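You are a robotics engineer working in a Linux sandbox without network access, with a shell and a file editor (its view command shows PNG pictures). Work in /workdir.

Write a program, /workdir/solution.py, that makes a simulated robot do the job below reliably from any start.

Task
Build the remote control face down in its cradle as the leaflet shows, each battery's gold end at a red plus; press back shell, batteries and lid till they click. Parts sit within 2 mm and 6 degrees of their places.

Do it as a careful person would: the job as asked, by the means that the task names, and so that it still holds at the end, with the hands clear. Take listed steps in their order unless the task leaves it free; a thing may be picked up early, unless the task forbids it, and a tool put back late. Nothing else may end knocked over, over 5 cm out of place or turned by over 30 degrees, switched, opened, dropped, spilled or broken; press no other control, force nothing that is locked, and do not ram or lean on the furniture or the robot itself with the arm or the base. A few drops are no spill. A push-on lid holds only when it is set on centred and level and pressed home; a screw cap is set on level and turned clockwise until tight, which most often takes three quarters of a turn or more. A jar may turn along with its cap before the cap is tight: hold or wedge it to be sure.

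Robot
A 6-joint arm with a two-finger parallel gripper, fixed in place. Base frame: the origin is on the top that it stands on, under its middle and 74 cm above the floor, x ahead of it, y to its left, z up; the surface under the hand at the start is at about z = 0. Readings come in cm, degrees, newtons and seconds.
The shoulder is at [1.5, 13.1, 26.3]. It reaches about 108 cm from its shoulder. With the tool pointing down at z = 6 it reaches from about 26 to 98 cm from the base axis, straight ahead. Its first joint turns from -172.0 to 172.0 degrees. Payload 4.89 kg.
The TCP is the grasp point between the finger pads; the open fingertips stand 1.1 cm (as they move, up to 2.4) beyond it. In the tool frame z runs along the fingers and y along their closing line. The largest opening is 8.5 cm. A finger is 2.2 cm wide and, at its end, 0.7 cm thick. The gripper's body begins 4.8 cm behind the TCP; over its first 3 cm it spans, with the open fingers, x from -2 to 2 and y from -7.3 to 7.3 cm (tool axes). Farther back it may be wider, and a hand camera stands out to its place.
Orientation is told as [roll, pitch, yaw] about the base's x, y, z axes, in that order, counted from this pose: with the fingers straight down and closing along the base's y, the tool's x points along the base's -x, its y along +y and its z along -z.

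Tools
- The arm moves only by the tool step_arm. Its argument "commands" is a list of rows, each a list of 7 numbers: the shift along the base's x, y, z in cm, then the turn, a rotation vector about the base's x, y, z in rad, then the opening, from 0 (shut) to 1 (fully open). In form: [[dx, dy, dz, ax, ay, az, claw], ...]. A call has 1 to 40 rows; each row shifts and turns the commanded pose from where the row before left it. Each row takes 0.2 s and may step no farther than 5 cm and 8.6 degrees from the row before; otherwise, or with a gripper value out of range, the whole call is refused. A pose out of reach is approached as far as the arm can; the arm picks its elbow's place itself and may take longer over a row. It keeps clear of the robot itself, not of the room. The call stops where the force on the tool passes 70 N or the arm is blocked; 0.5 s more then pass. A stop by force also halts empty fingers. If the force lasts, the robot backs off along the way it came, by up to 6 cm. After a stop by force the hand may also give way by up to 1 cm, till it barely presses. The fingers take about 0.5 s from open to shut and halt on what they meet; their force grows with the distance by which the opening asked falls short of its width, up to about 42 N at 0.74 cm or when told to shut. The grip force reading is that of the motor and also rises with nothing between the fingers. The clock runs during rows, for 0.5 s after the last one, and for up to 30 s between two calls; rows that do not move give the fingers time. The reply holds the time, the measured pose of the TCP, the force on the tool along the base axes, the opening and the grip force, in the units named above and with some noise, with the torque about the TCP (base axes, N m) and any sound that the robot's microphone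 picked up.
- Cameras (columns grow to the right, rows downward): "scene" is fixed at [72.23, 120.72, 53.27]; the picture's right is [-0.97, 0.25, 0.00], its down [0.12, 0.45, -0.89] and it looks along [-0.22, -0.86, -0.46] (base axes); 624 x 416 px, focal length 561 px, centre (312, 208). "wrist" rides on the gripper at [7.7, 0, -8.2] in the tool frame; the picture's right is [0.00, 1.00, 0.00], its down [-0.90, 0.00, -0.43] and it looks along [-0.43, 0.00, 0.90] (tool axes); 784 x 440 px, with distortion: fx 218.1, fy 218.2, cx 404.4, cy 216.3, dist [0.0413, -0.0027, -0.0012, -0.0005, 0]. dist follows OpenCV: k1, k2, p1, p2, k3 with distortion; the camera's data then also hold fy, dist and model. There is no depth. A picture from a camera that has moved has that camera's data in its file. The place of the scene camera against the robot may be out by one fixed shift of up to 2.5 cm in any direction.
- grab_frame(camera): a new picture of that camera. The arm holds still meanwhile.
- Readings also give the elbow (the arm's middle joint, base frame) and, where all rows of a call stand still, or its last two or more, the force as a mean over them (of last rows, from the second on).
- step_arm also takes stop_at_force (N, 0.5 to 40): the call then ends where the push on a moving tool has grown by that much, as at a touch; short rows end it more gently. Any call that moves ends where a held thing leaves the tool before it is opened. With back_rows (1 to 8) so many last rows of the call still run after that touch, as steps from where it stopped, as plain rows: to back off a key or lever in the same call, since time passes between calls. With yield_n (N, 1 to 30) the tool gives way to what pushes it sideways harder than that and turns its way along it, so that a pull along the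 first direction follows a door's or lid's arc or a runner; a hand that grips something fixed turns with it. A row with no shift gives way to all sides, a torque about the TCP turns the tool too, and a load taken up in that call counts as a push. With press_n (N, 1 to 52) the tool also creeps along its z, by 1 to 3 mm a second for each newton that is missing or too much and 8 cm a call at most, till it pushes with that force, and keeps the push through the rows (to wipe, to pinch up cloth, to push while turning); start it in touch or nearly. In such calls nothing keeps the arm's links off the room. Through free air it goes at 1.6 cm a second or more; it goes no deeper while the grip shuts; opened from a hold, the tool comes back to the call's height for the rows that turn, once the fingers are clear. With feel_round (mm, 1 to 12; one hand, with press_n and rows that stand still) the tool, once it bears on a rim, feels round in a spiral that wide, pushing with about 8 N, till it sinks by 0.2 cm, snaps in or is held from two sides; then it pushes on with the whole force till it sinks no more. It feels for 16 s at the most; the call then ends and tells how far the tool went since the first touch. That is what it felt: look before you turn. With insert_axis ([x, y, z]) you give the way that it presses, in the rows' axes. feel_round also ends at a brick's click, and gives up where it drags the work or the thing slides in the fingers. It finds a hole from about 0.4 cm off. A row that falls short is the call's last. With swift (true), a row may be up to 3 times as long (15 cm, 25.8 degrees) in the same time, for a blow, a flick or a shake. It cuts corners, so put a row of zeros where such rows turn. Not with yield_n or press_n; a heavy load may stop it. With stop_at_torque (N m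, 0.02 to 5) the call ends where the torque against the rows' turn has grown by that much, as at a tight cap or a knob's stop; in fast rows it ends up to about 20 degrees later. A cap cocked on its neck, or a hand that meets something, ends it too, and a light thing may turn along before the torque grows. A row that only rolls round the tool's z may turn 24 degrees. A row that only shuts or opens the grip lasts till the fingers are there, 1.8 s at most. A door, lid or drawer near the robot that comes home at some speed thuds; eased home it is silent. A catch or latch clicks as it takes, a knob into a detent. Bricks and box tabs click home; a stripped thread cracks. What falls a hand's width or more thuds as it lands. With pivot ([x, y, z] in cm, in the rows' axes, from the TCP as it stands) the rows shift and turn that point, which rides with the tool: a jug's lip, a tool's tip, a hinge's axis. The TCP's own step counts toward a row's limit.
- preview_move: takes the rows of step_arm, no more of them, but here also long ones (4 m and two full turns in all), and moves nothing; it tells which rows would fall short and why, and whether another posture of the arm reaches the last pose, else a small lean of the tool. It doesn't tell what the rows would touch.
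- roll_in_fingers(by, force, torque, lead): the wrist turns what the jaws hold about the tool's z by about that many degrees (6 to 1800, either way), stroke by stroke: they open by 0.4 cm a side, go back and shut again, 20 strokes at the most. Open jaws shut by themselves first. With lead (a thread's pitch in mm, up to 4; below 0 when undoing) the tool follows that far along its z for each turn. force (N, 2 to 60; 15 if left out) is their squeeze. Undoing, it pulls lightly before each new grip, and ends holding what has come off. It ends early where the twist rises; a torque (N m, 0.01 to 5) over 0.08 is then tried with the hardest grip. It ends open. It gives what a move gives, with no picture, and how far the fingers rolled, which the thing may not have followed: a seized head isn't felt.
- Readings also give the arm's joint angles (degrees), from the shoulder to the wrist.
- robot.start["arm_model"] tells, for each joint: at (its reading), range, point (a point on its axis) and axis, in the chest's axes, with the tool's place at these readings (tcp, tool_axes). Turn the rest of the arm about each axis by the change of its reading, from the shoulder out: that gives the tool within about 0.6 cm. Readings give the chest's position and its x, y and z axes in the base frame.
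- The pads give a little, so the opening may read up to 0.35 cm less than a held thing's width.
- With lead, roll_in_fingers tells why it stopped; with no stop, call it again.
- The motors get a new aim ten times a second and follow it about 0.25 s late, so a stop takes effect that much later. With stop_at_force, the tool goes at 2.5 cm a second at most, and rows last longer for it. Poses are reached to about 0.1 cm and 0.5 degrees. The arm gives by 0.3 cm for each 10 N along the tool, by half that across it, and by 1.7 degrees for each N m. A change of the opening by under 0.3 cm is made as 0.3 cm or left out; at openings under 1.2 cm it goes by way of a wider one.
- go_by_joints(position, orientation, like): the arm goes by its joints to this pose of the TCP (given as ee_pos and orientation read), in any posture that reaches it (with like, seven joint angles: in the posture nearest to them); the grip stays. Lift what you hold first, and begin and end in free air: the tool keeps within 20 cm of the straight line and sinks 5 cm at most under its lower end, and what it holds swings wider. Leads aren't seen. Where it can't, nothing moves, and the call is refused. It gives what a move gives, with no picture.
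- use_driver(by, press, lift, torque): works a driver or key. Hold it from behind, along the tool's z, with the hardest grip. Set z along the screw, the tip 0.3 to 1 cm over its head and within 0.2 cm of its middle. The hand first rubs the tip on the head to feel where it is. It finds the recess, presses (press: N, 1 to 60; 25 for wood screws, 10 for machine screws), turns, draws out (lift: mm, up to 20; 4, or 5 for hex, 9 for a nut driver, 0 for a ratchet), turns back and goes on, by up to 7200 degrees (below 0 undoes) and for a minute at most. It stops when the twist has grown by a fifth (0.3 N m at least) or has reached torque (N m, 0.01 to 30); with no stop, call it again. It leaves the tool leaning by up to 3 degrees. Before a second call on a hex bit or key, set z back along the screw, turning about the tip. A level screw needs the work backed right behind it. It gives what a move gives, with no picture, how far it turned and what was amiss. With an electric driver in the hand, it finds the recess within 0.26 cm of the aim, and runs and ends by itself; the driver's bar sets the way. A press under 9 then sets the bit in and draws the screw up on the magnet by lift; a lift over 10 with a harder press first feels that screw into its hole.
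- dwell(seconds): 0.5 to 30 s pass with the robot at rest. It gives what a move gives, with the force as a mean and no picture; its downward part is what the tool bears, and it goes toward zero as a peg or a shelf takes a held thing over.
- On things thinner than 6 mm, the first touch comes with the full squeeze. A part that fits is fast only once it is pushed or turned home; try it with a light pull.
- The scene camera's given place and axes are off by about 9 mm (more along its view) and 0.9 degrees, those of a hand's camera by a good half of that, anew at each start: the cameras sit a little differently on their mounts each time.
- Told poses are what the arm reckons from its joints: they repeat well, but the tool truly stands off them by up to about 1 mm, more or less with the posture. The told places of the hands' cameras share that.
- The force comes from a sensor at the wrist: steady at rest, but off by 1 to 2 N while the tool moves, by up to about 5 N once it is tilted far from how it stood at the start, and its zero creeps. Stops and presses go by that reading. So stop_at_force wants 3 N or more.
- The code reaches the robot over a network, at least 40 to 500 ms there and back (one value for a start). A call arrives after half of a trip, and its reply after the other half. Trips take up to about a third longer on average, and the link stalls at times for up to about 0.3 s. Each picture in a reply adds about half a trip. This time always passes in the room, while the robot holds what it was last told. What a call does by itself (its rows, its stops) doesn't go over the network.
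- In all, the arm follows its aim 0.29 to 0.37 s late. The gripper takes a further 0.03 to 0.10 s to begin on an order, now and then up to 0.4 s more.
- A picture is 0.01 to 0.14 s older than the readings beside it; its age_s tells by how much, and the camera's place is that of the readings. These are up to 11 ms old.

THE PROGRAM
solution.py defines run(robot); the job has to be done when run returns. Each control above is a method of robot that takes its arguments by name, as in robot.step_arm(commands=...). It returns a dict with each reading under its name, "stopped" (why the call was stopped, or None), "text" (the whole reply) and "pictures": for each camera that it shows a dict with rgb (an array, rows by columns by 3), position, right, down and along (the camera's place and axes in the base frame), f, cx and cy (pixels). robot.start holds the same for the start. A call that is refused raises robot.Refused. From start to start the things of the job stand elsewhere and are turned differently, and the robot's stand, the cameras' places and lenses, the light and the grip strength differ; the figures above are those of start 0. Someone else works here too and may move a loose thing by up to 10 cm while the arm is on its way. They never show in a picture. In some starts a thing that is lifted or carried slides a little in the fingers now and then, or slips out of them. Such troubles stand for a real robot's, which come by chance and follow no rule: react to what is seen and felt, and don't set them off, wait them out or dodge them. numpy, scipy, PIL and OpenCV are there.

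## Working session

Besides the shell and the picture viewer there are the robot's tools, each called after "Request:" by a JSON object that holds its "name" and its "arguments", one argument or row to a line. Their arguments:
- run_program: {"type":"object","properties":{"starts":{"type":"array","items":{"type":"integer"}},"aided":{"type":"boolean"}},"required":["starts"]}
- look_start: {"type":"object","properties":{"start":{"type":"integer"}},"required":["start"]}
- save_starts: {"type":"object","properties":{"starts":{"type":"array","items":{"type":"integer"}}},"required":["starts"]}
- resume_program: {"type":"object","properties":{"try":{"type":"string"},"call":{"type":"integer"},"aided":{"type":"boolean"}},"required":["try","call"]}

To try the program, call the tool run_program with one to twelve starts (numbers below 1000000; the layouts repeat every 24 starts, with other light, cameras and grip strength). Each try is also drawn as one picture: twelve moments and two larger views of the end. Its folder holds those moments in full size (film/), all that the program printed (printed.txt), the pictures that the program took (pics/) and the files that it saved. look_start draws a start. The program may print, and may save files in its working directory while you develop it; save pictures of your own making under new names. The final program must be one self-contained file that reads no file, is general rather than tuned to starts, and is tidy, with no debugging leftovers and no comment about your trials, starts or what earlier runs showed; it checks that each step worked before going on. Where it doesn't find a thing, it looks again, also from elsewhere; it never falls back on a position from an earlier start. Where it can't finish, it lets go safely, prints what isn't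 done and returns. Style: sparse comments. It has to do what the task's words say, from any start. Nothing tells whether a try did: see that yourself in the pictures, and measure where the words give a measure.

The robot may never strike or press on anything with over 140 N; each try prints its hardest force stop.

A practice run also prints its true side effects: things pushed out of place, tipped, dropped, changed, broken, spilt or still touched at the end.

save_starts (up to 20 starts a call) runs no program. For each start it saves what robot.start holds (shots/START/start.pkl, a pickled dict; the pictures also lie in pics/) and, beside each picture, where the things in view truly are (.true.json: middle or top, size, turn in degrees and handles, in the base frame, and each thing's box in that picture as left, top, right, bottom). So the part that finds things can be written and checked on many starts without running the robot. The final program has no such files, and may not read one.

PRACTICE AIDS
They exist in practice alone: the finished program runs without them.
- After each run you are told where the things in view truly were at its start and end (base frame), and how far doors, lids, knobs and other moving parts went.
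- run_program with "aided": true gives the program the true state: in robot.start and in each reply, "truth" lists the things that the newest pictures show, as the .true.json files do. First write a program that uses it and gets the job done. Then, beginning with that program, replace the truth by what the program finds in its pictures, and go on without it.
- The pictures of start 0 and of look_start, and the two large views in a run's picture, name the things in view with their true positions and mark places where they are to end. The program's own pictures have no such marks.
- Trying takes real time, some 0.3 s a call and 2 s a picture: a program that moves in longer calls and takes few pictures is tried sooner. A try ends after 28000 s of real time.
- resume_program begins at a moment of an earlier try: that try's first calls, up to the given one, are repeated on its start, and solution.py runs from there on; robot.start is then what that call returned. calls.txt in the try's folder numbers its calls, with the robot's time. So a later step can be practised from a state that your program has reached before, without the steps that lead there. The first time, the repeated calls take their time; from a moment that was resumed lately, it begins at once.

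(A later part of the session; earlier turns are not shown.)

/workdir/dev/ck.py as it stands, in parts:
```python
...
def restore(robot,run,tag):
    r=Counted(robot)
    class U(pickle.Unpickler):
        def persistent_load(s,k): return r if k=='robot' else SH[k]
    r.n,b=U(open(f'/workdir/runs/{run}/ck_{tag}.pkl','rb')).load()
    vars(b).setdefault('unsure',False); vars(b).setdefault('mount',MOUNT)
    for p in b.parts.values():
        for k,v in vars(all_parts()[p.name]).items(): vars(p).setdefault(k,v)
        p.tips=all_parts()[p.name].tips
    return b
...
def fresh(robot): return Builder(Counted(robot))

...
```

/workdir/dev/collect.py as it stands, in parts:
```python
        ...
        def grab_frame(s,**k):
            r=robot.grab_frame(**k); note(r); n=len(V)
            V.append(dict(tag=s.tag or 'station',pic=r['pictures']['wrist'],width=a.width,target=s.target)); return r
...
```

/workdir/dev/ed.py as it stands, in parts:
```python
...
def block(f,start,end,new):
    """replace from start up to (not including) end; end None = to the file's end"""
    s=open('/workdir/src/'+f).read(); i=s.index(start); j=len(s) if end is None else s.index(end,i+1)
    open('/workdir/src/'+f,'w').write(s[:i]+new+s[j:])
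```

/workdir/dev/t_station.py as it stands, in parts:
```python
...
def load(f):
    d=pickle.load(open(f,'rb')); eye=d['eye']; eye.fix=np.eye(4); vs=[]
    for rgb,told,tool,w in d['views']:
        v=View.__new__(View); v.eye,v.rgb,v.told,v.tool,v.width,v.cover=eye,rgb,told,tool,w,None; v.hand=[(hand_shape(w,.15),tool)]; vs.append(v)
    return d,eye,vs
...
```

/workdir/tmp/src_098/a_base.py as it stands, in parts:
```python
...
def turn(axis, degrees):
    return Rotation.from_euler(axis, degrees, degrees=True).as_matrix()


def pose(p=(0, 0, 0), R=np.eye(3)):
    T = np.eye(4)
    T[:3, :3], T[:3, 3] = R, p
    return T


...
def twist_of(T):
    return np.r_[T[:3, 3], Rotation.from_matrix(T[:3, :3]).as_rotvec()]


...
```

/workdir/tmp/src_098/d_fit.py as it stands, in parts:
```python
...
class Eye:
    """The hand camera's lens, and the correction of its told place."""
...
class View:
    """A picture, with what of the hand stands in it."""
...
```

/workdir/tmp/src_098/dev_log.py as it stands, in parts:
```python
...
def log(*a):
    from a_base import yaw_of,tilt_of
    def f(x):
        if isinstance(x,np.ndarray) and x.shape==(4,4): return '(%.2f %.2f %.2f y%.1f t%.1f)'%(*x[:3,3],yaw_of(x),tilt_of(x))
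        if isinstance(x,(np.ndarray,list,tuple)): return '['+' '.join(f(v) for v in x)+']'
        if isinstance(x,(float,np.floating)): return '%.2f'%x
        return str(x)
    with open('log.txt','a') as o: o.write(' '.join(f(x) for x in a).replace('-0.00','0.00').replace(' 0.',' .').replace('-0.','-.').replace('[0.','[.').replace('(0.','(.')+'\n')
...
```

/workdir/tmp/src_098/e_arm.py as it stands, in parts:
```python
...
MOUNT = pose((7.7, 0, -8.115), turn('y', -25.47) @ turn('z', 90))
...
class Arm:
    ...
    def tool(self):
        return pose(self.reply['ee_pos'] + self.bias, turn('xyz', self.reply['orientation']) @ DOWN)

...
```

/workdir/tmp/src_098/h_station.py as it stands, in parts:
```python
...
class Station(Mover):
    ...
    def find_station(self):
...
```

Request:
{"name": "run_program", "arguments": {
  "starts": [220,221,222,223,224,225,226,227,228,229,230,231],
  "aided": true
}}

```text
start 220: the program ran to its end; ended at 2102 s after 1027 calls; force stops 1, the hardest at 70 N; side effects: none; picture: runs/099_start220/film.png
truly, at the start (base frame, cm): front shell middle [47.6, 42.9, 1.1], turned 127.0 degrees; display frame middle [78.8, 31.5, 1.7], turned -138.0 degrees; display middle [73.5, 36.8, 1.7], turned -133.0 degrees; key mat middle [43.7, 35.2, 0.4], turned -121.0 degrees; temperature rocker middle [67.1, 24.2, 1.2], turned 33.0 degrees; power key middle [68.3, 43.7, 0.8], turned -105.0 degrees; infrared window middle [35.8, 17.0, 0.6], turned -83.0 degrees; circuit board middle [53.5, 9.0, 2.1], turned -138.0 degrees; back shell middle [86.9, 46.8, 0.8], turned -89.0 degrees; black battery middle [38.6, 23.2, 0.5], turned 82.0 degrees; black battery middle [31.1, 25.8, 0.5], turned 171.0 degrees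; battery lid middle [48.1, -0.1, 1.7], turned -136.0 degrees; parts board middle [47.7, 7.6, 0.8], turned -136.0 degrees; clogged filter middle [32.8, -5.2, 0.8], turned -45.0 degrees; black thumb nut middle [22.9, -13.0, 5.0], turned -135.0 degrees; parts board middle [71.2, 31.7, 0.8], turned -135.0 degrees
truly, at the end (base frame, cm): front shell middle [59.3, 19.9, 2.2], turned -135.0 degrees; display frame middle [62.9, 16.4, 2.0], turned -135.0 degrees; display middle [62.9, 16.5, 2.1], turned -135.0 degrees; key mat middle [43.7, 35.2, 0.4], turned -121.0 degrees; power key middle [53.2, 44.0, 0.4], turned 51.0 degrees; infrared window middle [35.8, 17.0, 0.6], turned -83.0 degrees; circuit board middle [53.5, 9.0, 2.1], turned -138.0 degrees; back shell middle [86.9, 46.8, 0.8], turned -89.0 degrees; black battery middle [38.6, 23.2, 0.5], turned 82.0 degrees; black battery middle [31.1, 25.8, 0.5], turned 171.0 degrees; battery lid middle [48.1, -0.1, 1.7], turned -136.0 degrees; parts board middle [71.2, 31.8, 0.8], turned -135.0 degrees; parts board middle [47.7, 7.6, 0.8], turned -136.0 degrees; remote control leaflet middle [84.4, 6.7, 13.3], turned -120.0 degrees
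Stopped: the power key does not go in. Not built in: circuit board, battery lid, back shell, key mat, power key, infrared window, first battery, second battery.

start 221: the program ran to its end; ended at 970 s after 553 calls; force stops 0; side effects: none; picture: runs/099_start221/film.png
truly, at the start (base frame, cm): front shell middle [43.3, 48.5, 1.0], turned -142.0 degrees; display frame middle [67.3, 41.9, 1.7], turned -134.0 degrees; display middle [61.7, 46.9, 1.7], turned -129.0 degrees; key mat middle [39.8, 32.1, 0.4], turned 144.0 degrees; temperature rocker middle [83.7, 28.3, 0.4], turned 107.0 degrees; power key middle [68.6, 18.2, 0.4], turned 165.0 degrees; infrared window middle [35.3, 22.3, 0.6], turned -11.0 degrees; circuit board middle [52.9, 10.5, 2.1], turned -125.0 degrees; back shell middle [87.7, 43.7, 0.8], turned -91.0 degrees; black battery middle [38.9, 10.6, 1.3], turned 126.0 degrees; black battery middle [32.6, 31.6, 0.5], turned -130.0 degrees; battery lid middle [49.7, 0.5, 1.7], turned -123.0 degrees; parts board middle [59.8, 41.6, 0.8], turned -131.0 degrees; parts board middle [47.6, 7.8, 0.8], turned -123.0 degrees; remote control leaflet middle [74.2, -0.2, 13.3], turned -137.0 degrees
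truly, at the end (base frame, cm): front shell middle [55.8, 23.4, 2.2], turned -135.0 degrees; back shell middle [55.8, 23.4, 3.0], turned -135.0 degrees; battery lid middle [52.7, 26.6, 3.7], turned -135.0 degrees; parts board middle [59.8, 41.6, 0.8], turned -131.0 degrees; parts board middle [47.6, 7.8, 0.8], turned -123.0 degrees; remote control leaflet middle [74.2, -0.2, 13.3], turned -137.0 degrees; clogged filter middle [29.3, -1.7, 0.8], turned -45.0 degrees
The remote control is built.

start 222: the program ran to its end; ended at 1182 s after 690 calls; force stops 0; side effects: none; picture: runs/099_start222/film.png
truly, at the start (base frame, cm): front shell middle [79.4, 51.9, 2.2], turned -159.0 degrees; display frame middle [75.2, 35.1, 1.7], turned -138.0 degrees; display middle [69.9, 40.4, 1.7], turned -133.0 degrees; key mat middle [23.4, 26.1, 0.4], turned 71.0 degrees; temperature rocker middle [51.6, 38.9, 0.4], turned -84.0 degrees; power key middle [54.3, 54.2, 0.4], turned 20.0 degrees; infrared window middle [39.1, 30.4, 0.6], turned -89.0 degrees; circuit board middle [49.7, 13.0, 2.1], turned -137.0 degrees; back shell middle [84.7, 45.8, 0.8], turned -126.0 degrees; black battery middle [39.2, 8.9, 1.3], turned 141.0 degrees; black battery middle [35.3, 1.0, 0.5], turned -124.0 degrees; battery lid middle [44.5, 3.9, 1.7], turned -135.0 degrees
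truly, at the end (base frame, cm): front shell middle [55.8, 23.4, 2.2], turned -135.0 degrees; back shell middle [55.8, 23.4, 3.0], turned -135.0 degrees; battery lid middle [52.7, 26.6, 3.7], turned -135.0 degrees; parts board middle [67.7, 35.3, 0.8], turned -135.0 degrees; parts board middle [43.9, 11.5, 0.8], turned -135.0 degrees; remote control leaflet middle [64.2, -2.5, 13.3], turned -127.0 degrees; clogged filter middle [29.3, -1.7, 0.8], turned -45.0 degrees
The remote control is built.

start 223: the program ran to its end; ended at 1094 s after 616 calls; force stops 0; side effects: none; picture: runs/099_start223/film.png
truly, at the start (base frame, cm): front shell middle [57.3, 24.2, 2.2], turned 127.0 degrees; display frame middle [71.7, 31.5, 1.7], turned -138.0 degrees; display middle [66.4, 36.8, 1.7], turned -133.0 degrees; key mat middle [30.4, 23.7, 0.4], turned -46.0 degrees; temperature rocker middle [43.6, 36.5, 0.4], turned -42.0 degrees; power key middle [45.3, 44.0, 0.4], turned -99.0 degrees; infrared window middle [46.8, -0.8, 0.6], turned 45.0 degrees; circuit board middle [46.1, 9.5, 2.1], turned -137.0 degrees; back shell middle [84.2, 43.9, 0.8], turned -55.0 degrees; black battery middle [36.3, 12.1, 1.3], turned -61.0 degrees; black battery middle [37.6, -8.9, 0.5], turned -38.0 degrees; battery lid middle [40.9, 0.4, 1.7], turned -135.0 degrees; parts board middle [40.4, 8.0, 0.8], turned -135.0 degrees; parts board middle [64.1, 31.7, 0.8], turned -135.0 degrees; remote control leaflet middle [63.7, -3.6, 13.3], turned -140.0 degrees
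truly, at the end (base frame, cm): front shell middle [52.3, 19.9, 2.2], turned -135.0 degrees; back shell middle [52.3, 19.9, 3.0], turned -135.0 degrees; battery lid middle [49.1, 23.0, 3.7], turned -135.0 degrees; parts board middle [64.1, 31.7, 0.8], turned -135.0 degrees; parts board middle [40.4, 8.0, 0.8], turned -135.0 degrees; remote control leaflet middle [63.7, -3.6, 13.3], turned -140.0 degrees; clogged filter middle [25.7, -5.2, 0.8], turned -45.0 degrees
The remote control is built.

start 224: the program ran to its end; ended at 1077 s after 644 calls; force stops 0; side effects: none; picture: runs/099_start224/film.png
truly, at the start (base frame, cm): front shell middle [81.3, 43.3, 2.2], turned -111.0 degrees; display frame middle [71.3, 38.3, 1.7], turned -133.0 degrees; display middle [65.5, 43.2, 1.7], turned -128.0 degrees; key mat middle [28.8, 25.9, 0.4], turned 121.0 degrees; temperature rocker middle [43.4, 37.5, 0.4], turned 75.0 degrees; power key middle [56.9, 31.8, 1.2], turned 51.0 degrees; infrared window middle [33.9, 1.7, 0.6], turned 86.0 degrees; circuit board middle [44.6, 18.4, 2.1], turned -136.0 degrees; back shell middle [80.1, 48.5, 0.8], turned -150.0 degrees; black battery middle [36.2, 15.5, 1.5], turned -134.0 degrees; black battery middle [17.2, 21.7, 0.5], turned 91.0 degrees; battery lid middle [39.5, 9.2, 1.7], turned -134.0 degrees; remote control leaflet middle [63.9, 0.0, 13.3], turned -128.0 degrees; clogged filter middle [25.7, 1.8, 0.8], turned -45.0 degrees; parts board middle [38.9, 16.8, 0.8], turned -134.0 degrees; black thumb nut middle [15.8, -5.9, 5.0], turned -135.0 degrees
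truly, at the end (base frame, cm): front shell middle [52.3, 26.9, 2.2], turned -135.0 degrees; back shell middle [52.3, 26.9, 3.0], turned -135.0 degrees; battery lid middle [49.2, 30.1, 3.7], turned -135.0 degrees; parts board middle [63.7, 37.9, 0.8], turned -130.0 degrees; parts board middle [38.9, 16.8, 0.8], turned -134.0 degrees; remote control leaflet middle [63.9, 0.0, 13.3], turned -128.0 degrees; clogged filter middle [25.7, 1.8, 0.8], turned -45.0 degrees
The remote control is built.

start 225: the program ran to its end; ended at 1046 s after 608 calls; force stops 0; side effects: none; picture: runs/099_start225/film.png
truly, at the start (base frame, cm): front shell middle [52.2, 42.3, 1.5], turned -116.0 degrees; display frame middle [72.2, 36.6, 1.7], turned -143.0 degrees; display middle [67.4, 42.3, 1.7], turned -138.0 degrees; key mat middle [36.3, 31.0, 0.4], turned -28.0 degrees; temperature rocker middle [64.5, 5.3, 0.4], turned 159.0 degrees; power key middle [52.9, 37.4, 1.2], turned 89.0 degrees; infrared window middle [34.3, 1.9, 0.6], turned 111.0 degrees; circuit board middle [53.2, 9.5, 2.1], turned -137.0 degrees; back shell middle [82.2, 50.7, 0.8], turned 44.0 degrees; black battery middle [57.2, -1.3, 0.5], turned 103.0 degrees; black battery middle [41.6, -5.7, 0.5], turned -115.0 degrees; battery lid middle [48.0, 0.4, 1.7], turned -135.0 degrees; parts board middle [47.4, 8.0, 0.8], turned -135.0 degrees; parts board middle [64.7, 37.5, 0.8], turned -140.0 degrees; clogged filter middle [32.8, -5.2, 0.8], turned -45.0 degrees
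truly, at the end (base frame, cm): front shell middle [59.4, 19.9, 2.2], turned -135.0 degrees; back shell middle [59.4, 19.9, 3.0], turned -135.0 degrees; battery lid middle [56.2, 23.1, 3.7], turned -135.0 degrees; parts board middle [64.7, 37.5, 0.8], turned -140.0 degrees; parts board middle [47.4, 8.0, 0.8], turned -135.0 degrees; remote control leaflet middle [81.7, 1.3, 13.3], turned -138.0 degrees; clogged filter middle [32.8, -5.2, 0.8], turned -45.0 degrees
The remote control is built.

start 226: the program ran to its end; ended at 897 s after 556 calls; force stops 0; side effects: none; picture: runs/099_start226/film.png
truly, at the start (base frame, cm): front shell middle [71.3, 51.1, 2.2], turned 154.0 degrees; display frame middle [70.7, 31.8, 1.7], turned -147.0 degrees; display middle [66.4, 37.9, 1.7], turned -142.0 degrees; key mat middle [36.1, 15.1, 1.2], turned -17.0 degrees; temperature rocker middle [62.4, 14.1, 0.4], turned -49.0 degrees; power key middle [62.3, 31.7, 1.2], turned -57.0 degrees; infrared window middle [30.6, 22.2, 0.6], turned -174.0 degrees; circuit board middle [46.1, 9.5, 2.1], turned -137.0 degrees; back shell middle [75.4, 48.5, 0.8], turned -115.0 degrees; black battery middle [37.7, 6.7, 1.5], turned -135.0 degrees; black battery middle [54.8, -11.3, 0.5], turned 85.0 degrees; battery lid middle [40.9, 0.4, 1.7], turned -135.0 degrees; remote control leaflet middle [78.4, 7.3, 13.3], turned -133.0 degrees; parts board middle [40.4, 8.0, 0.8], turned -135.0 degrees; clogged filter middle [25.7, -5.2, 0.8], turned -45.0 degrees; parts board middle [63.3, 33.2, 0.8], turned -144.0 degrees
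truly, at the end (base frame, cm): front shell middle [52.3, 19.9, 2.2], turned -135.0 degrees; back shell middle [52.3, 19.9, 3.0], turned -135.0 degrees; battery lid middle [49.1, 23.0, 3.7], turned -135.0 degrees; parts board middle [40.3, 8.0, 0.8], turned -135.0 degrees; parts board middle [63.3, 33.2, 0.8], turned -144.0 degrees; remote control leaflet middle [78.4, 7.3, 13.3], turned -133.0 degrees; clogged filter middle [25.7, -5.2, 0.8], turned -45.0 degrees
The remote control is built.

start 227: the program ran to its end; ended at 1029 s after 614 calls; force stops 0; side effects: none; picture: runs/099_start227/film.png
truly, at the start (base frame, cm): front shell middle [75.4, 54.0, 2.2], turned -56.0 degrees; display frame middle [76.4, 32.7, 1.7], turned -135.0 degrees; display middle [70.8, 37.7, 1.7], turned -130.0 degrees; key mat middle [41.9, 17.1, 1.2], turned -136.0 degrees; temperature rocker middle [62.8, 43.5, 0.4], turned 136.0 degrees; power key middle [84.8, 44.7, 0.4], turned 14.0 degrees; infrared window middle [47.8, -5.6, 0.6], turned -3.0 degrees; circuit board middle [48.7, 10.1, 2.1], turned -138.0 degrees; back shell middle [69.3, 55.6, 0.8], turned -101.0 degrees; black battery middle [44.1, 28.0, 0.5], turned -168.0 degrees; black battery middle [22.8, 17.1, 0.5], turned 149.0 degrees; battery lid middle [43.4, 1.0, 1.7], turned -136.0 degrees; parts board middle [42.9, 8.6, 0.8], turned -136.0 degrees; clogged filter middle [29.3, -1.7, 0.8], turned -45.0 degrees; remote control leaflet middle [74.0, -0.8, 13.3], turned -128.0 degrees; black thumb nut middle [19.4, -9.5, 5.0], turned -135.0 degrees
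truly, at the end (base frame, cm): front shell middle [55.8, 23.4, 2.2], turned -135.0 degrees; back shell middle [55.8, 23.4, 3.0], turned -135.0 degrees; battery lid middle [52.7, 26.6, 3.7], turned -135.0 degrees; parts board middle [68.8, 32.5, 0.8], turned -132.0 degrees; parts board middle [42.9, 8.6, 0.8], turned -136.0 degrees; remote control leaflet middle [74.0, -0.8, 13.3], turned -128.0 degrees; clogged filter middle [29.3, -1.7, 0.8], turned -45.0 degrees
The remote control is built.

start 228: the program ran to its end; ended at 1105 s after 656 calls; force stops 0; side effects: none; picture: runs/099_start228/film.png
truly, at the start (base frame, cm): front shell middle [40.4, 28.7, 0.6], turned 97.0 degrees; display frame middle [75.2, 28.0, 1.7], turned -138.0 degrees; display middle [69.9, 33.3, 1.7], turned -133.0 degrees; key mat middle [45.5, 16.5, 1.2], turned -20.0 degrees; temperature rocker middle [88.0, 30.4, 0.4], turned -176.0 degrees; power key middle [52.8, 12.1, 0.4], turned 34.0 degrees; infrared window middle [41.4, 23.7, 0.6], turned 87.0 degrees; circuit board middle [49.7, 6.0, 2.1], turned -137.0 degrees; back shell middle [72.8, 52.1, 0.8], turned 101.0 degrees; black battery middle [34.0, 4.6, 1.3], turned -31.0 degrees; black battery middle [30.9, -1.9, 0.5], turned -171.0 degrees; battery lid middle [44.5, -3.2, 1.7], turned -135.0 degrees; remote control leaflet middle [79.4, 0.1, 13.3], turned -121.0 degrees; parts board middle [43.9, 4.4, 0.8], turned -135.0 degrees; filter cassette leaflet middle [34.1, -45.5, 13.3], turned -135.0 degrees; clogged filter middle [29.3, -8.8, 0.8], turned -45.0 degrees
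truly, at the end (base frame, cm): front shell middle [55.9, 16.3, 2.2], turned -135.0 degrees; back shell middle [55.9, 16.3, 3.0], turned -135.0 degrees; battery lid middle [52.7, 19.5, 3.7], turned -135.0 degrees; parts board middle [43.9, 4.4, 0.8], turned -135.0 degrees; parts board middle [67.7, 28.2, 0.8], turned -135.0 degrees; remote control leaflet middle [79.4, 0.1, 13.3], turned -121.0 degrees; clogged filter middle [29.3, -8.8, 0.8], turned -45.0 degrees
The remote control is built.

start 229: the program ran to its end; ended at 1312 s after 650 calls; force stops 0; side effects: none; picture: runs/099_start229/film.png
truly, at the start (base frame, cm): front shell middle [60.0, 25.2, 2.1], turned 39.0 degrees; display frame middle [75.2, 25.5, 1.7], turned -140.0 degrees; display middle [70.1, 31.0, 1.7], turned -135.0 degrees; key mat middle [38.9, 25.4, 0.4], turned 172.0 degrees; temperature rocker middle [79.8, 22.7, 0.7], turned 135.0 degrees; power key middle [61.8, 41.3, 0.4], turned 31.0 degrees; infrared window middle [42.4, 0.0, 1.4], turned -79.0 degrees; circuit board middle [55.3, 2.8, 2.1], turned -135.0 degrees; back shell middle [75.9, 46.0, 0.8], turned 10.0 degrees; black battery middle [34.1, 15.8, 0.5], turned 141.0 degrees; black battery middle [44.7, -15.3, 0.5], turned -75.0 degrees; battery lid middle [50.4, -6.5, 1.7], turned -133.0 degrees; remote control leaflet middle [73.1, -7.5, 13.3], turned -134.0 degrees; parts board middle [49.6, 1.2, 0.8], turned -133.0 degrees; clogged filter middle [29.3, -8.8, 0.8], turned -45.0 degrees; black thumb nut middle [19.4, -16.5, 5.0], turned -135.0 degrees
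truly, at the end (base frame, cm): front shell middle [55.8, 16.3, 2.2], turned -135.0 degrees; back shell middle [55.8, 16.3, 3.0], turned -135.0 degrees; battery lid middle [52.7, 19.5, 3.7], turned -136.0 degrees; parts board middle [67.7, 26.0, 0.8], turned -137.0 degrees; parts board middle [49.6, 1.2, 0.8], turned -133.0 degrees; remote control leaflet middle [73.1, -7.5, 13.3], turned -134.0 degrees; clogged filter middle [29.3, -8.8, 0.8], turned -45.0 degrees
The remote control is built.

start 230: the program ran to its end; ended at 954 s after 603 calls; force stops 0; side effects: none; picture: runs/099_start230/film.png
truly, at the start (base frame, cm): front shell middle [61.3, 25.6, 2.1], turned -29.0 degrees; display frame middle [78.8, 31.5, 1.7], turned -138.0 degrees; display middle [73.5, 36.8, 1.7], turned -133.0 degrees; key mat middle [36.4, 17.9, 0.9], turned -159.0 degrees; temperature rocker middle [48.7, 31.7, 0.4], turned 33.0 degrees; power key middle [64.4, 53.6, 0.4], turned 83.0 degrees; infrared window middle [28.8, 16.9, 0.6], turned -3.0 degrees; circuit board middle [50.5, 10.8, 2.1], turned -141.0 degrees; back shell middle [85.3, 44.0, 0.8], turned -135.0 degrees; black battery middle [46.3, 9.8, 1.3], turned -178.0 degrees; black battery middle [46.4, -10.1, 0.5], turned 49.0 degrees; battery lid middle [44.7, 2.1, 1.7], turned -139.0 degrees; remote control leaflet middle [79.7, 0.1, 13.3], turned -145.0 degrees; parts board middle [44.7, 9.7, 0.8], turned -139.0 degrees; parts board middle [71.2, 31.7, 0.8], turned -135.0 degrees
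truly, at the end (base frame, cm): front shell middle [59.3, 19.9, 2.2], turned -135.0 degrees; back shell middle [59.3, 19.9, 3.0], turned -135.0 degrees; battery lid middle [56.2, 23.0, 3.7], turned -135.0 degrees; parts board middle [71.2, 31.7, 0.8], turned -135.0 degrees; parts board middle [44.7, 9.7, 0.8], turned -139.0 degrees; remote control leaflet middle [79.7, 0.1, 13.3], turned -145.0 degrees; clogged filter middle [32.8, -5.2, 0.8], turned -45.0 degrees
The remote control is built.

start 231: the program ran to its end; ended at 1105 s after 575 calls; force stops 0; side effects: none; picture: runs/099_start231/film.png
truly, at the start (base frame, cm): front shell middle [74.0, 46.8, 1.4], turned -103.0 degrees; display frame middle [82.6, 34.7, 1.7], turned -137.0 degrees; display middle [77.2, 39.9, 1.7], turned -132.0 degrees; key mat middle [43.1, 35.6, 0.4], turned -32.0 degrees; temperature rocker middle [68.1, 30.3, 1.2], turned 145.0 degrees; power key middle [52.5, 33.7, 0.4], turned -9.0 degrees; infrared window middle [44.0, -0.5, 0.6], turned -84.0 degrees; circuit board middle [57.2, 11.2, 2.1], turned -141.0 degrees; back shell middle [77.0, 60.8, 0.8], turned 3.0 degrees; black battery middle [46.2, 9.8, 1.3], turned -145.0 degrees; black battery middle [32.6, 10.1, 0.5], turned 0.0 degrees; battery lid middle [51.4, 2.4, 1.7], turned -139.0 degrees; parts board middle [51.4, 10.1, 0.8], turned -139.0 degrees; parts board middle [75.0, 34.7, 0.8], turned -134.0 degrees; remote control leaflet middle [85.3, 3.8, 13.3], turned -127.0 degrees
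truly, at the end (base frame, cm): front shell middle [62.9, 23.4, 2.2], turned -135.0 degrees; back shell middle [62.9, 23.4, 3.0], turned -135.0 degrees; battery lid middle [59.7, 26.6, 3.7], turned -134.0 degrees; parts board middle [75.0, 34.7, 0.8], turned -134.0 degrees; parts board middle [51.4, 10.1, 0.8], turned -139.0 degrees; remote control leaflet middle [85.3, 3.8, 13.3], turned -127.0 degrees; clogged filter middle [36.3, -1.7, 0.8], turned -45.0 degrees
The remote control is built.
```

```bash
cd /workdir; W=400 dev/S; dev/A | cut -c1-250; dev/L 099_start220 | cut -c1-200 | sed -n '/checkpoint rocker/,$p' | head -130
```

```text
220(L4) [front_shell] stuck .54; coax (.10 .68 .00 y-1.1 t0.0) -.15; [display_frame] stuck .32; [rocker] coax (-.07 .05 .00 y-.1 t0.0) .04; [power_key] shift; coax (.26 .34 .00 y-9.3 t0.0) .06; shift; T: is not held; shift; T: has moved; near .72 (59.60 16.86 2.20 y97.5 t90.0); shift; T: is not held; shift; T: has slipped out; near .67 (59.46 16.86 2.60 y82.5 t90.0); shift; T: is not held; shift; FORCE ca
221(L5) [battery_lid] END;
222(L6) [key_mat] T: has slipped out; shift; [infrared_window] stuck .52; [circuit_board] review display True; review rocker True; review power key True; review key mat True; review infrared window True; [back_shell] stuck .33; [first_battery] coax (.02 .16 .00 y-.7 t0.0) -.11; [battery_lid] END;
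223(L7) [front_shell] stuck .22; [infrared_window] shift; [first_battery] coax (.01 .11 .00 y-.1 t0.0) -.17; [battery_lid] END;
224(L8) [front_shell] stuck .21; [infrared_window] shift; stuck .47; [back_shell] stuck .21; coax (-.04 -.04 .00 y0.5 t0.0) -.20; [first_battery] shift; [battery_lid] END;
225(L9) [infrared_window] shift; stuck .47; [back_shell] stuck .24; [battery_lid] END;
226(L10) [first_battery] travel 1.36; [battery_lid] END;
227(L11) [rocker] shift; [back_shell] stuck .42; [first_battery] near .59 (14.49 14.63 1.43 y153.6 t35.0); shift; [battery_lid] END;
228(L12) [rocker] travel 1.65; [power_key] shift; [key_mat] shift; [first_battery] shift; [battery_lid] END;
229(L13) [rocker] shift; [power_key] T: has moved; near .76 (55.46 40.05 1.00 y0.0 t180.0); [back_shell] stuck .21; [second_battery] T: has slipped out; [battery_lid] END;
230(L14) [key_mat] shift; [infrared_window] shift; [battery_lid] END;
231(L15) [back_shell] T: has slipped out; [battery_lid] END;
220 11 ['key -.1 .1 z2.3 y169 t71', 'mat .2 -21.8 z0.4 y14 t0', 'window 18.7 -22.3 z0.6 y52 t0', 'board 11.8 1.8 z2.1 y-3 t0', 'shell -38.5 .5 z0.8 y46 t0', 'lid 22.1 10.7 z1.7 y-1 t0', 'bat 12.3 -12.5 z0.5 y-143', 'bat 15.8 -19.6 z0.5 y-54']
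== checkpoint rocker call 225 [-.54 -.49 .00]
inspect rocker .70 (67.10 24.30 .75 y32.8 t0.5) # 12
take rocker .66 (67.12 24.29 .75 y-147.0 t0.0) .02 .26
ground .02
at grip [.07 .01 .03] None
gripped 3.65 3.70 7.90 [.50 -.40 -.40]
hold .22 [.00 .00 -.34] [.00 -.01 .00] 3.65 7.30 # 13
put (-.02 -.02 1.03 y-.1 t0.2) [-.60 -1.10 5.00]
sighted .60 (-.08 .07 .00 y-.1 t0.0) # 14
touch .24
inspect rocker .63 (61.31 20.52 1.40 y45.1 t2.1) # 15
touch -.41
!coax (-.07 .05 .00 y-.1 t0.0) .04
sighted .50 (-.02 .03 .00 y0.1 t0.0) # 16
touch -.01
== checkpoint power_key call 294 [-.50 .56 -.01]
inspect power key .75 (68.53 43.59 .50 y85.1 t43.4) # 17
inspect power key .73 (68.53 43.59 .50 y-94.9 t43.1) # 18
shift 5.71 [(67.96 44.10 3.09 y-176.0 t171.0) (53.46 45.06 2.94 y40.1 t155.0) (53.06 44.55 .31 y-55.6 t23.9)]
take power key .74 (68.53 43.58 .50 y-95.0 t43.5) .01 .39
ground -.12
at grip [.03 -.03 -.03] None
gripped 1.44 1.45 9.50 [.10 -1.90 1.40]
inspect power key .85 (53.43 44.23 -.06 y-42.2 t0.5) # 19
take power key .83 (53.44 44.23 -.06 y137.9 t0.0) .01 .10
ground .03
at grip [-.04 .09 .03] None
gripped 1.68 1.70 9.50 [-.10 -.50 .10]
hold .34 [.00 .01 -.94] [.03 .01 .00] 1.68 9.50 # 20
put (-.05 -.01 .96 y-.2 t0.2) [.20 -.70 .70]
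sighted .20 (-.01 .00 .00 y-8.1 t0.0) # 21
inspect power key .54 (59.51 16.68 2.23 y43.5 t77.6) # 22
inspect power key .44 (59.47 16.87 1.68 y-144.2 t22.6) # 23
touch .52
!coax (.26 .34 .00 y-9.3 t0.0) .06
sighted .28 (-.05 -.03 .00 y-4.2 t0.0) # 24
touch .78
inspect power key .71 (59.63 16.92 1.83 y-135.4 t51.9) # 25
inspect power key .60 (59.64 16.98 1.71 y-138.4 t44.9) # 26
inspect power key .72 (59.60 16.89 1.84 y-136.5 t52.5) # 27
inspect power key .64 (59.58 16.92 1.84 y-137.4 t50.6) # 28
shift 8.55 [(59.43 17.73 4.79 y145.0 t171.0) (53.94 45.42 3.12 y40.1 t145.0) (53.07 44.53 .33 y-56.9 t25.9)]
take power key .72 (59.59 16.92 1.84 y-136.4 t50.6) .01 .87
ground .07
at grip [-.03 .08 .02] None
gripped 1.04 1.32 .40 [.50 -1.40 2.60]
gripped .67 1.32 .80 [.90 -2.50 5.80]
gripped .00 1.32 33.10 [-2.10 -3.70 14.50]
!TROUBLE the power key is not held
inspect power key .53 (59.62 17.05 2.24 y142.2 t68.3) # 29
inspect power key .62 (59.76 17.68 2.38 y6.6 t129.7) # 30
shift 13.10 [(58.97 16.78 4.62 y40.0 t135.0) (54.50 45.96 2.70 y40.1 t155.0) (53.08 45.00 .81 y-33.0 t67.2)]
take power key .25 (59.77 17.70 2.46 y8.4 t130.4) .08 1.05
!TROUBLE the power key has moved
inspect power key .44 (59.56 17.28 1.78 y136.7 t8.4) # 31
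inspect power key .42 (59.58 17.26 1.72 y136.4 t8.9) # 32
!near .72 (59.60 16.86 2.20 y97.5 t90.0)
inspect power key .43 (59.58 17.21 1.74 y138.8 t8.1) # 33
inspect power key .50 (59.76 17.07 1.70 y-129.0 t45.4) # 34
shift 11.61 [(61.00 17.72 4.71 y-138.0 t175.0) (53.53 44.68 3.78 y40.1 t165.0) (53.08 44.41 .50 y-138.1 t45.3)]
take power key .48 (59.84 17.11 1.82 y-131.5 t48.6) .15 5.52
ground -.27
at grip [-.01 -.01 .00] None
gripped .00 .41 39.00 [.50 -.90 -.10]
!TROUBLE the power key is not held
inspect power key .68 (59.64 17.03 1.99 y-129.9 t58.4) # 35
inspect power key .55 (59.70 17.09 1.72 y-131.8 t45.8) # 36
drag inf None
shift 10.28 [(59.67 18.09 4.76 y-51.0 t171.0) (52.08 43.88 3.20 y40.1 t145.0) (52.86 44.69 .20 y139.9 t13.4)]
take power key .65 (59.71 17.07 1.82 y-130.8 t50.2) .10 5.07
ground -.24
at grip [-.08 .05 .03] stopped in row 13: the force on the tool changed by as much as was asked; the commanded pose now lies on the row's line, as far along as the tool got
gripped 1.09 1.31 2.90 [-3.50 -4.00 3.30]
lost (59.56 16.95 1.62 y-130.8 t50.2)
!TROUBLE the power key has slipped out
inspect power key .45 (59.60 17.06 2.44 y134.6 t159.1) # 37
inspect power key .32 (59.78 17.24 2.47 y-179.6 t170.4) # 38
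!near .67 (59.46 16.86 2.60 y82.5 t90.0)
inspect power key .63 (59.84 16.89 1.80 y-141.6 t54.9) # 39
inspect power key .43 (59.90 17.04 1.72 y122.7 t41.1) # 40
shift 6.52 [(60.08 17.26 5.07 y-82.8 t159.4) (54.55 46.00 2.70 y40.1 t160.0) (52.95 44.65 .07 y-141.8 t1.2)]
take power key .47 (59.88 17.01 1.83 y122.2 t44.8) .12 4.20
ground -.31
at grip [-.16 -.07 .07] None
gripped 1.04 1.23 .10 [.30 -3.50 .10]
gripped .64 1.23 .00 [.10 -3.20 .70]
gripped .24 1.23 .00 [.70 -3.20 .60]
!TROUBLE the power key is not held
inspect power key .72 (59.74 16.89 1.83 y-136.8 t53.8) # 41
inspect power key .46 (59.84 16.98 1.82 y123.6 t44.9) # 42
shift 6.97 [(59.99 17.47 4.98 y81.9 t158.1) (51.47 43.56 2.77 y40.1 t160.0) (52.90 44.69 .14 y36.6 t8.4)]
take power key .39 (59.95 16.93 1.95 y121.6 t44.6) .18 3.78
ground -.26
at grip [.11 .02 .07] None
!FORCE call 610 stopped in row 1: the force on the tool passed its limit at 70 N (the 
gripped 1.57 1.52 .00 [.50 -2.90 1.40]
gripped .91 1.52 .70 [.40 -2.70 1.70]
gripped .51 1.52 .10 [-.30 -2.40 3.30]
gripped .29 1.52 .10 [.60 -2.40 2.00]
!TROUBLE the power key is not held
inspect power key .72 (59.69 16.95 1.80 y-128.1 t39.8) # 43
inspect power key .67 (59.69 16.93 1.76 y-128.6 t39.5) # 44
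shift 7.33 [(59.80 17.86 4.45 y-135.0 t171.0) (52.76 44.48 3.11 y40.1 t160.0) (53.05 44.53 .28 y-136.5 t25.5)]
take power key .67 (59.70 16.93 1.77 y-129.3 t39.8) .02 1.04
ground .03
at grip [.00 -.04 .04] stopped in row 12: the force on the tool changed by as much as was asked; the commanded pose now lies on the row's line, as far along as the tool got
gripped 1.36 1.49 2.70 [.50 -1.70 2.00]
lost (59.73 16.90 1.81 y-129.3 t39.8)
!TROUBLE the power key has slipped out
inspect power key .74 (59.68 16.92 1.84 y-131.2 t43.2) # 45
inspect power key .69 (59.67 16.93 1.80 y-130.1 t41.9) # 46
drag inf None
shift 7.93 [(60.76 16.88 4.85 y148.0 t171.0) (54.68 46.03 2.70 y40.1 t155.0) (53.06 44.59 .29 y-56.1 t20.0)]
take power key .76 (59.67 16.92 1.79 y-130.0 t42.9) .01 1.12
ground .06
at grip [-.05 -.02 .04] stopped in row 12: the force on the tool changed by as much as was asked; the commanded pose now lies on the row's line, as far along as the tool got
gripped .96 1.31 .10 [.80 -2.30 .80]
gripped .64 1.31 .10 [1.00 -1.80 .90]
gripped .35 1.31 .00 [.80 -1.70 .90]
!TROUBLE the power key is not held
inspect power key .74 (59.68 17.00 1.80 y49.1 t44.1) # 47
inspect power key .66 (59.66 17.02 1.77 y-129.8 t42.5) # 48
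shift 7.83 [(59.99 17.46 4.79 y-31.0 t171.0) (51.84 43.81 3.06 y40.1 t155.0) (52.82 44.74 .30 y123.5 t21.2)]
take power key .71 (59.66 17.02 1.76 y-130.7 t42.6) .01 .83
ground -.33
at grip [.01 .03 -.01] None
gripped 1.20 1.31 5.20 [.90 -1.80 1.90]
lost (59.63 16.99 2.05 y-130.7 t42.6)
!TROUBLE the power key has slipped out
inspect power key .70 (59.70 16.98 1.88 y-132.3 t51.4) # 49
```

Request:
{"name": "save_starts", "arguments": {
  "starts": [220,232,233,234,235,236,237,238,239,241,242,243,244,245,246,247,248,249,250,251]
}}

```text
shots/220: start.pkl, pics/000_scene.true.json, pics/000_wrist.true.json
shots/232: start.pkl, pics/000_scene.true.json, pics/000_wrist.true.json
shots/233: start.pkl, pics/000_scene.true.json, pics/000_wrist.true.json
shots/234: start.pkl, pics/000_scene.true.json, pics/000_wrist.true.json
shots/235: start.pkl, pics/000_scene.true.json, pics/000_wrist.true.json
shots/236: start.pkl, pics/000_scene.true.json, pics/000_wrist.true.json
shots/237: start.pkl, pics/000_scene.true.json, pics/000_wrist.true.json
shots/238: start.pkl, pics/000_scene.true.json, pics/000_wrist.true.json
shots/239: start.pkl, pics/000_scene.true.json, pics/000_wrist.true.json
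shots/241: start.pkl, pics/000_scene.true.json, pics/000_wrist.true.json
shots/242: start.pkl, pics/000_scene.true.json, pics/000_wrist.true.json
shots/243: start.pkl, pics/000_scene.true.json, pics/000_wrist.true.json
shots/244: start.pkl, pics/000_scene.true.json, pics/000_wrist.true.json
shots/245: start.pkl, pics/000_scene.true.json, pics/000_wrist.true.json
shots/246: start.pkl, pics/000_scene.true.json, pics/000_wrist.true.json
shots/247: start.pkl, pics/000_scene.true.json, pics/000_wrist.true.json
shots/248: start.pkl, pics/000_scene.true.json, pics/000_wrist.true.json
shots/249: start.pkl, pics/000_scene.true.json, pics/000_wrist.true.json
shots/250: start.pkl, pics/000_scene.true.json, pics/000_wrist.true.json
shots/251: start.pkl, pics/000_scene.true.json, pics/000_wrist.true.json
```

```bash
cd /workdir && export OMP_NUM_THREADS=1; cat > dev/t_mount.py <<'EOF'
import sys; sys.path[:0]=['/workdir/src','/workdir/dev']
from ck import *
n=0
for f in sorted(glob.glob('shots/*/start.pkl'),key=lambda f:int(f.split('/')[1])):
    s=pickle.load(open(f,'rb')); p=s['pictures']['wrist']; n+=1
    T=pose(s['ee_pos'],turn('xyz',s['orientation'])@DOWN); v=View(None,p)
    M=inv(T)@v.told; e=twist_of(inv(MOUNT)@M)*(1,1,1,57,57,57)
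    if np.abs(e[:3]).max()>.11 or np.abs(e[3:]).max()>.2: print(f.split('/')[1],M[:3,3].round(2),e.round(2),s['orientation'])
print(n)
class R: start=None; Refused=Exception
for r in sorted(glob.glob('runs/0[5-9]*')):
    if os.path.exists(r+'/ck_front_shell.pkl'):
        try: b=restore(R,r[5:],'front_shell')
        except Exception: continue
        if np.abs(b.bias).max()>.1: print(r,b.bias.round(2),b.eye.fix[:3,3].round(2))
EOF
python3 dev/t_mount.py; grep "checkpoint\|gauge" runs/099_start220/log.txt
```

```text
183 [ 7.6   0.03 -7.96] [ 0.03  0.02  0.18 -0.04  0.13 -0.05] [0.0, 0.0, 0.0]
207 [ 7.41  0.02 -7.54] [ 0.02  0.01  0.64 -0.1   0.13 -0.02] [0.0, 0.0, -0.2]
220 [ 8.34  0.01 -7.82] [ 0.01 -0.7  -0.01 -0.07 -0.02  0.03] [0.0, 0.0, 0.0]
247 [ 7.64 -0.03 -7.96] [-0.03 -0.01  0.17  0.08  0.02  0.03] [0.0, 0.0, 0.0]
58
runs/069_start129 [-0.   -0.01 -0.13] [ 0.21 -0.29 -0.62]
runs/087_start183 [ 0.11  0.   -0.13] [ 0.38  0.18 -1.33]
runs/093_start207 [ 0.22 -0.12 -0.59] [-0.25  0.   -1.79]
runs/099_start220 [-0.52  0.56  0.03] [ 0.6   1.39 -0.7 ]
== checkpoint front_shell call 27 [-.52 .56 .03]
gauge 10 -.06 [.02 -.07 -.06 -.22 -.06 .01] (.04 -.04 1.54 y-.1 t0.0)
== checkpoint display_frame call 136 [-.50 -.46 .01]
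== checkpoint display call 178 [-.56 -.49 .01]
== checkpoint rocker call 225 [-.54 -.49 .00]
== checkpoint power_key call 294 [-.50 .56 -.01]
```

```bash
cd /workdir && cat > tmp/e.py <<'EOF'
from ed import *
block('e_arm.py',"        picture = robot.start['pictures']['wrist']\n","    @property\n    def tool","""        self.eye, self.offsets = Eye(robot.start['pictures']['wrist']), []
        self.set_mount(robot.start['pictures']['wrist'])

""")
block('e_arm.py',"    def look(self):","        view = View(",'''    def set_mount(self, picture):
        """The camera may be told to sit off its usual place. That shift turns with the tool; the readings' bias doesn't."""
        R = self.tool[:3, :3]
        self.offsets.append(np.c_[R, np.eye(3), picture['position'] - (self.reply['ee_pos'] + R @ MOUNT[:3, 3])])
        rows = np.vstack([*self.offsets, np.diag([0, 0, 0, 0.5, 0.5, 1.5, 0])])
        shift = np.linalg.lstsq(rows[:, :6], rows[:, 6], rcond=None)[0][:3]
        self.mount = pose(shift * (np.linalg.norm(shift) > 0.06)) @ MOUNT
        if len(self.offsets) in (1, 8, 14): log('mount', shift, self.bias)  # dev

    def look(self):
        picture = self.robot.grab_frame(camera='wrist')['pictures']['wrist']
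        if len(self.offsets) < 14:
            self.set_mount(picture)
''')
EOF
PYTHONPATH=dev python3 tmp/e.py; sed -i "s/vars(b).setdefault('mount',MOUNT)/vars(b).setdefault('mount',MOUNT); vars(b).setdefault('offsets',[0]*14)/" dev/ck.py; tail -25 src/e_arm.py; cat > solution.py <<'EOF'
import sys; sys.path[:0]=['/workdir/src','/workdir/dev']
from ck import *
def run(robot):
    b=fresh(robot); b.find_station(); log('fix',b.eye.fix[:3,3],b.bias,b.cradle,*b.trays)
EOF
```

```text
    def grip(self, opening):
        self.opening = opening
        self.follow([self.aim] * 3, rest=0)
        return self.width

    def set_mount(self, picture):
        """The camera may be told to sit off its usual place. That shift turns with the tool; the readings' bias doesn't."""
        R = self.tool[:3, :3]
        self.offsets.append(np.c_[R, np.eye(3), picture['position'] - (self.reply['ee_pos'] + R @ MOUNT[:3, 3])])
        rows = np.vstack([*self.offsets, np.diag([0, 0, 0, 0.5, 0.5, 1.5, 0])])
        shift = np.linalg.lstsq(rows[:, :6], rows[:, 6], rcond=None)[0][:3]
        self.mount = pose(shift * (np.linalg.norm(shift) > 0.06)) @ MOUNT
        if len(self.offsets) in (1, 8, 14): log('mount', shift, self.bias)  # dev

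    def look(self):
        picture = self.robot.grab_frame(camera='wrist')['pictures']['wrist']
        if len(self.offsets) < 14:
            self.set_mount(picture)
        view = View(self.eye, picture)
        view.tool, view.width = view.told @ inv(self.mount), self.width
        view.hand = [(hand_shape(self.width, 0.15), view.tool)]
        change = 0.5 * (view.tool[:3, 3] - self.tool[:3, 3])
        self.bias = self.bias + change
        return view
```

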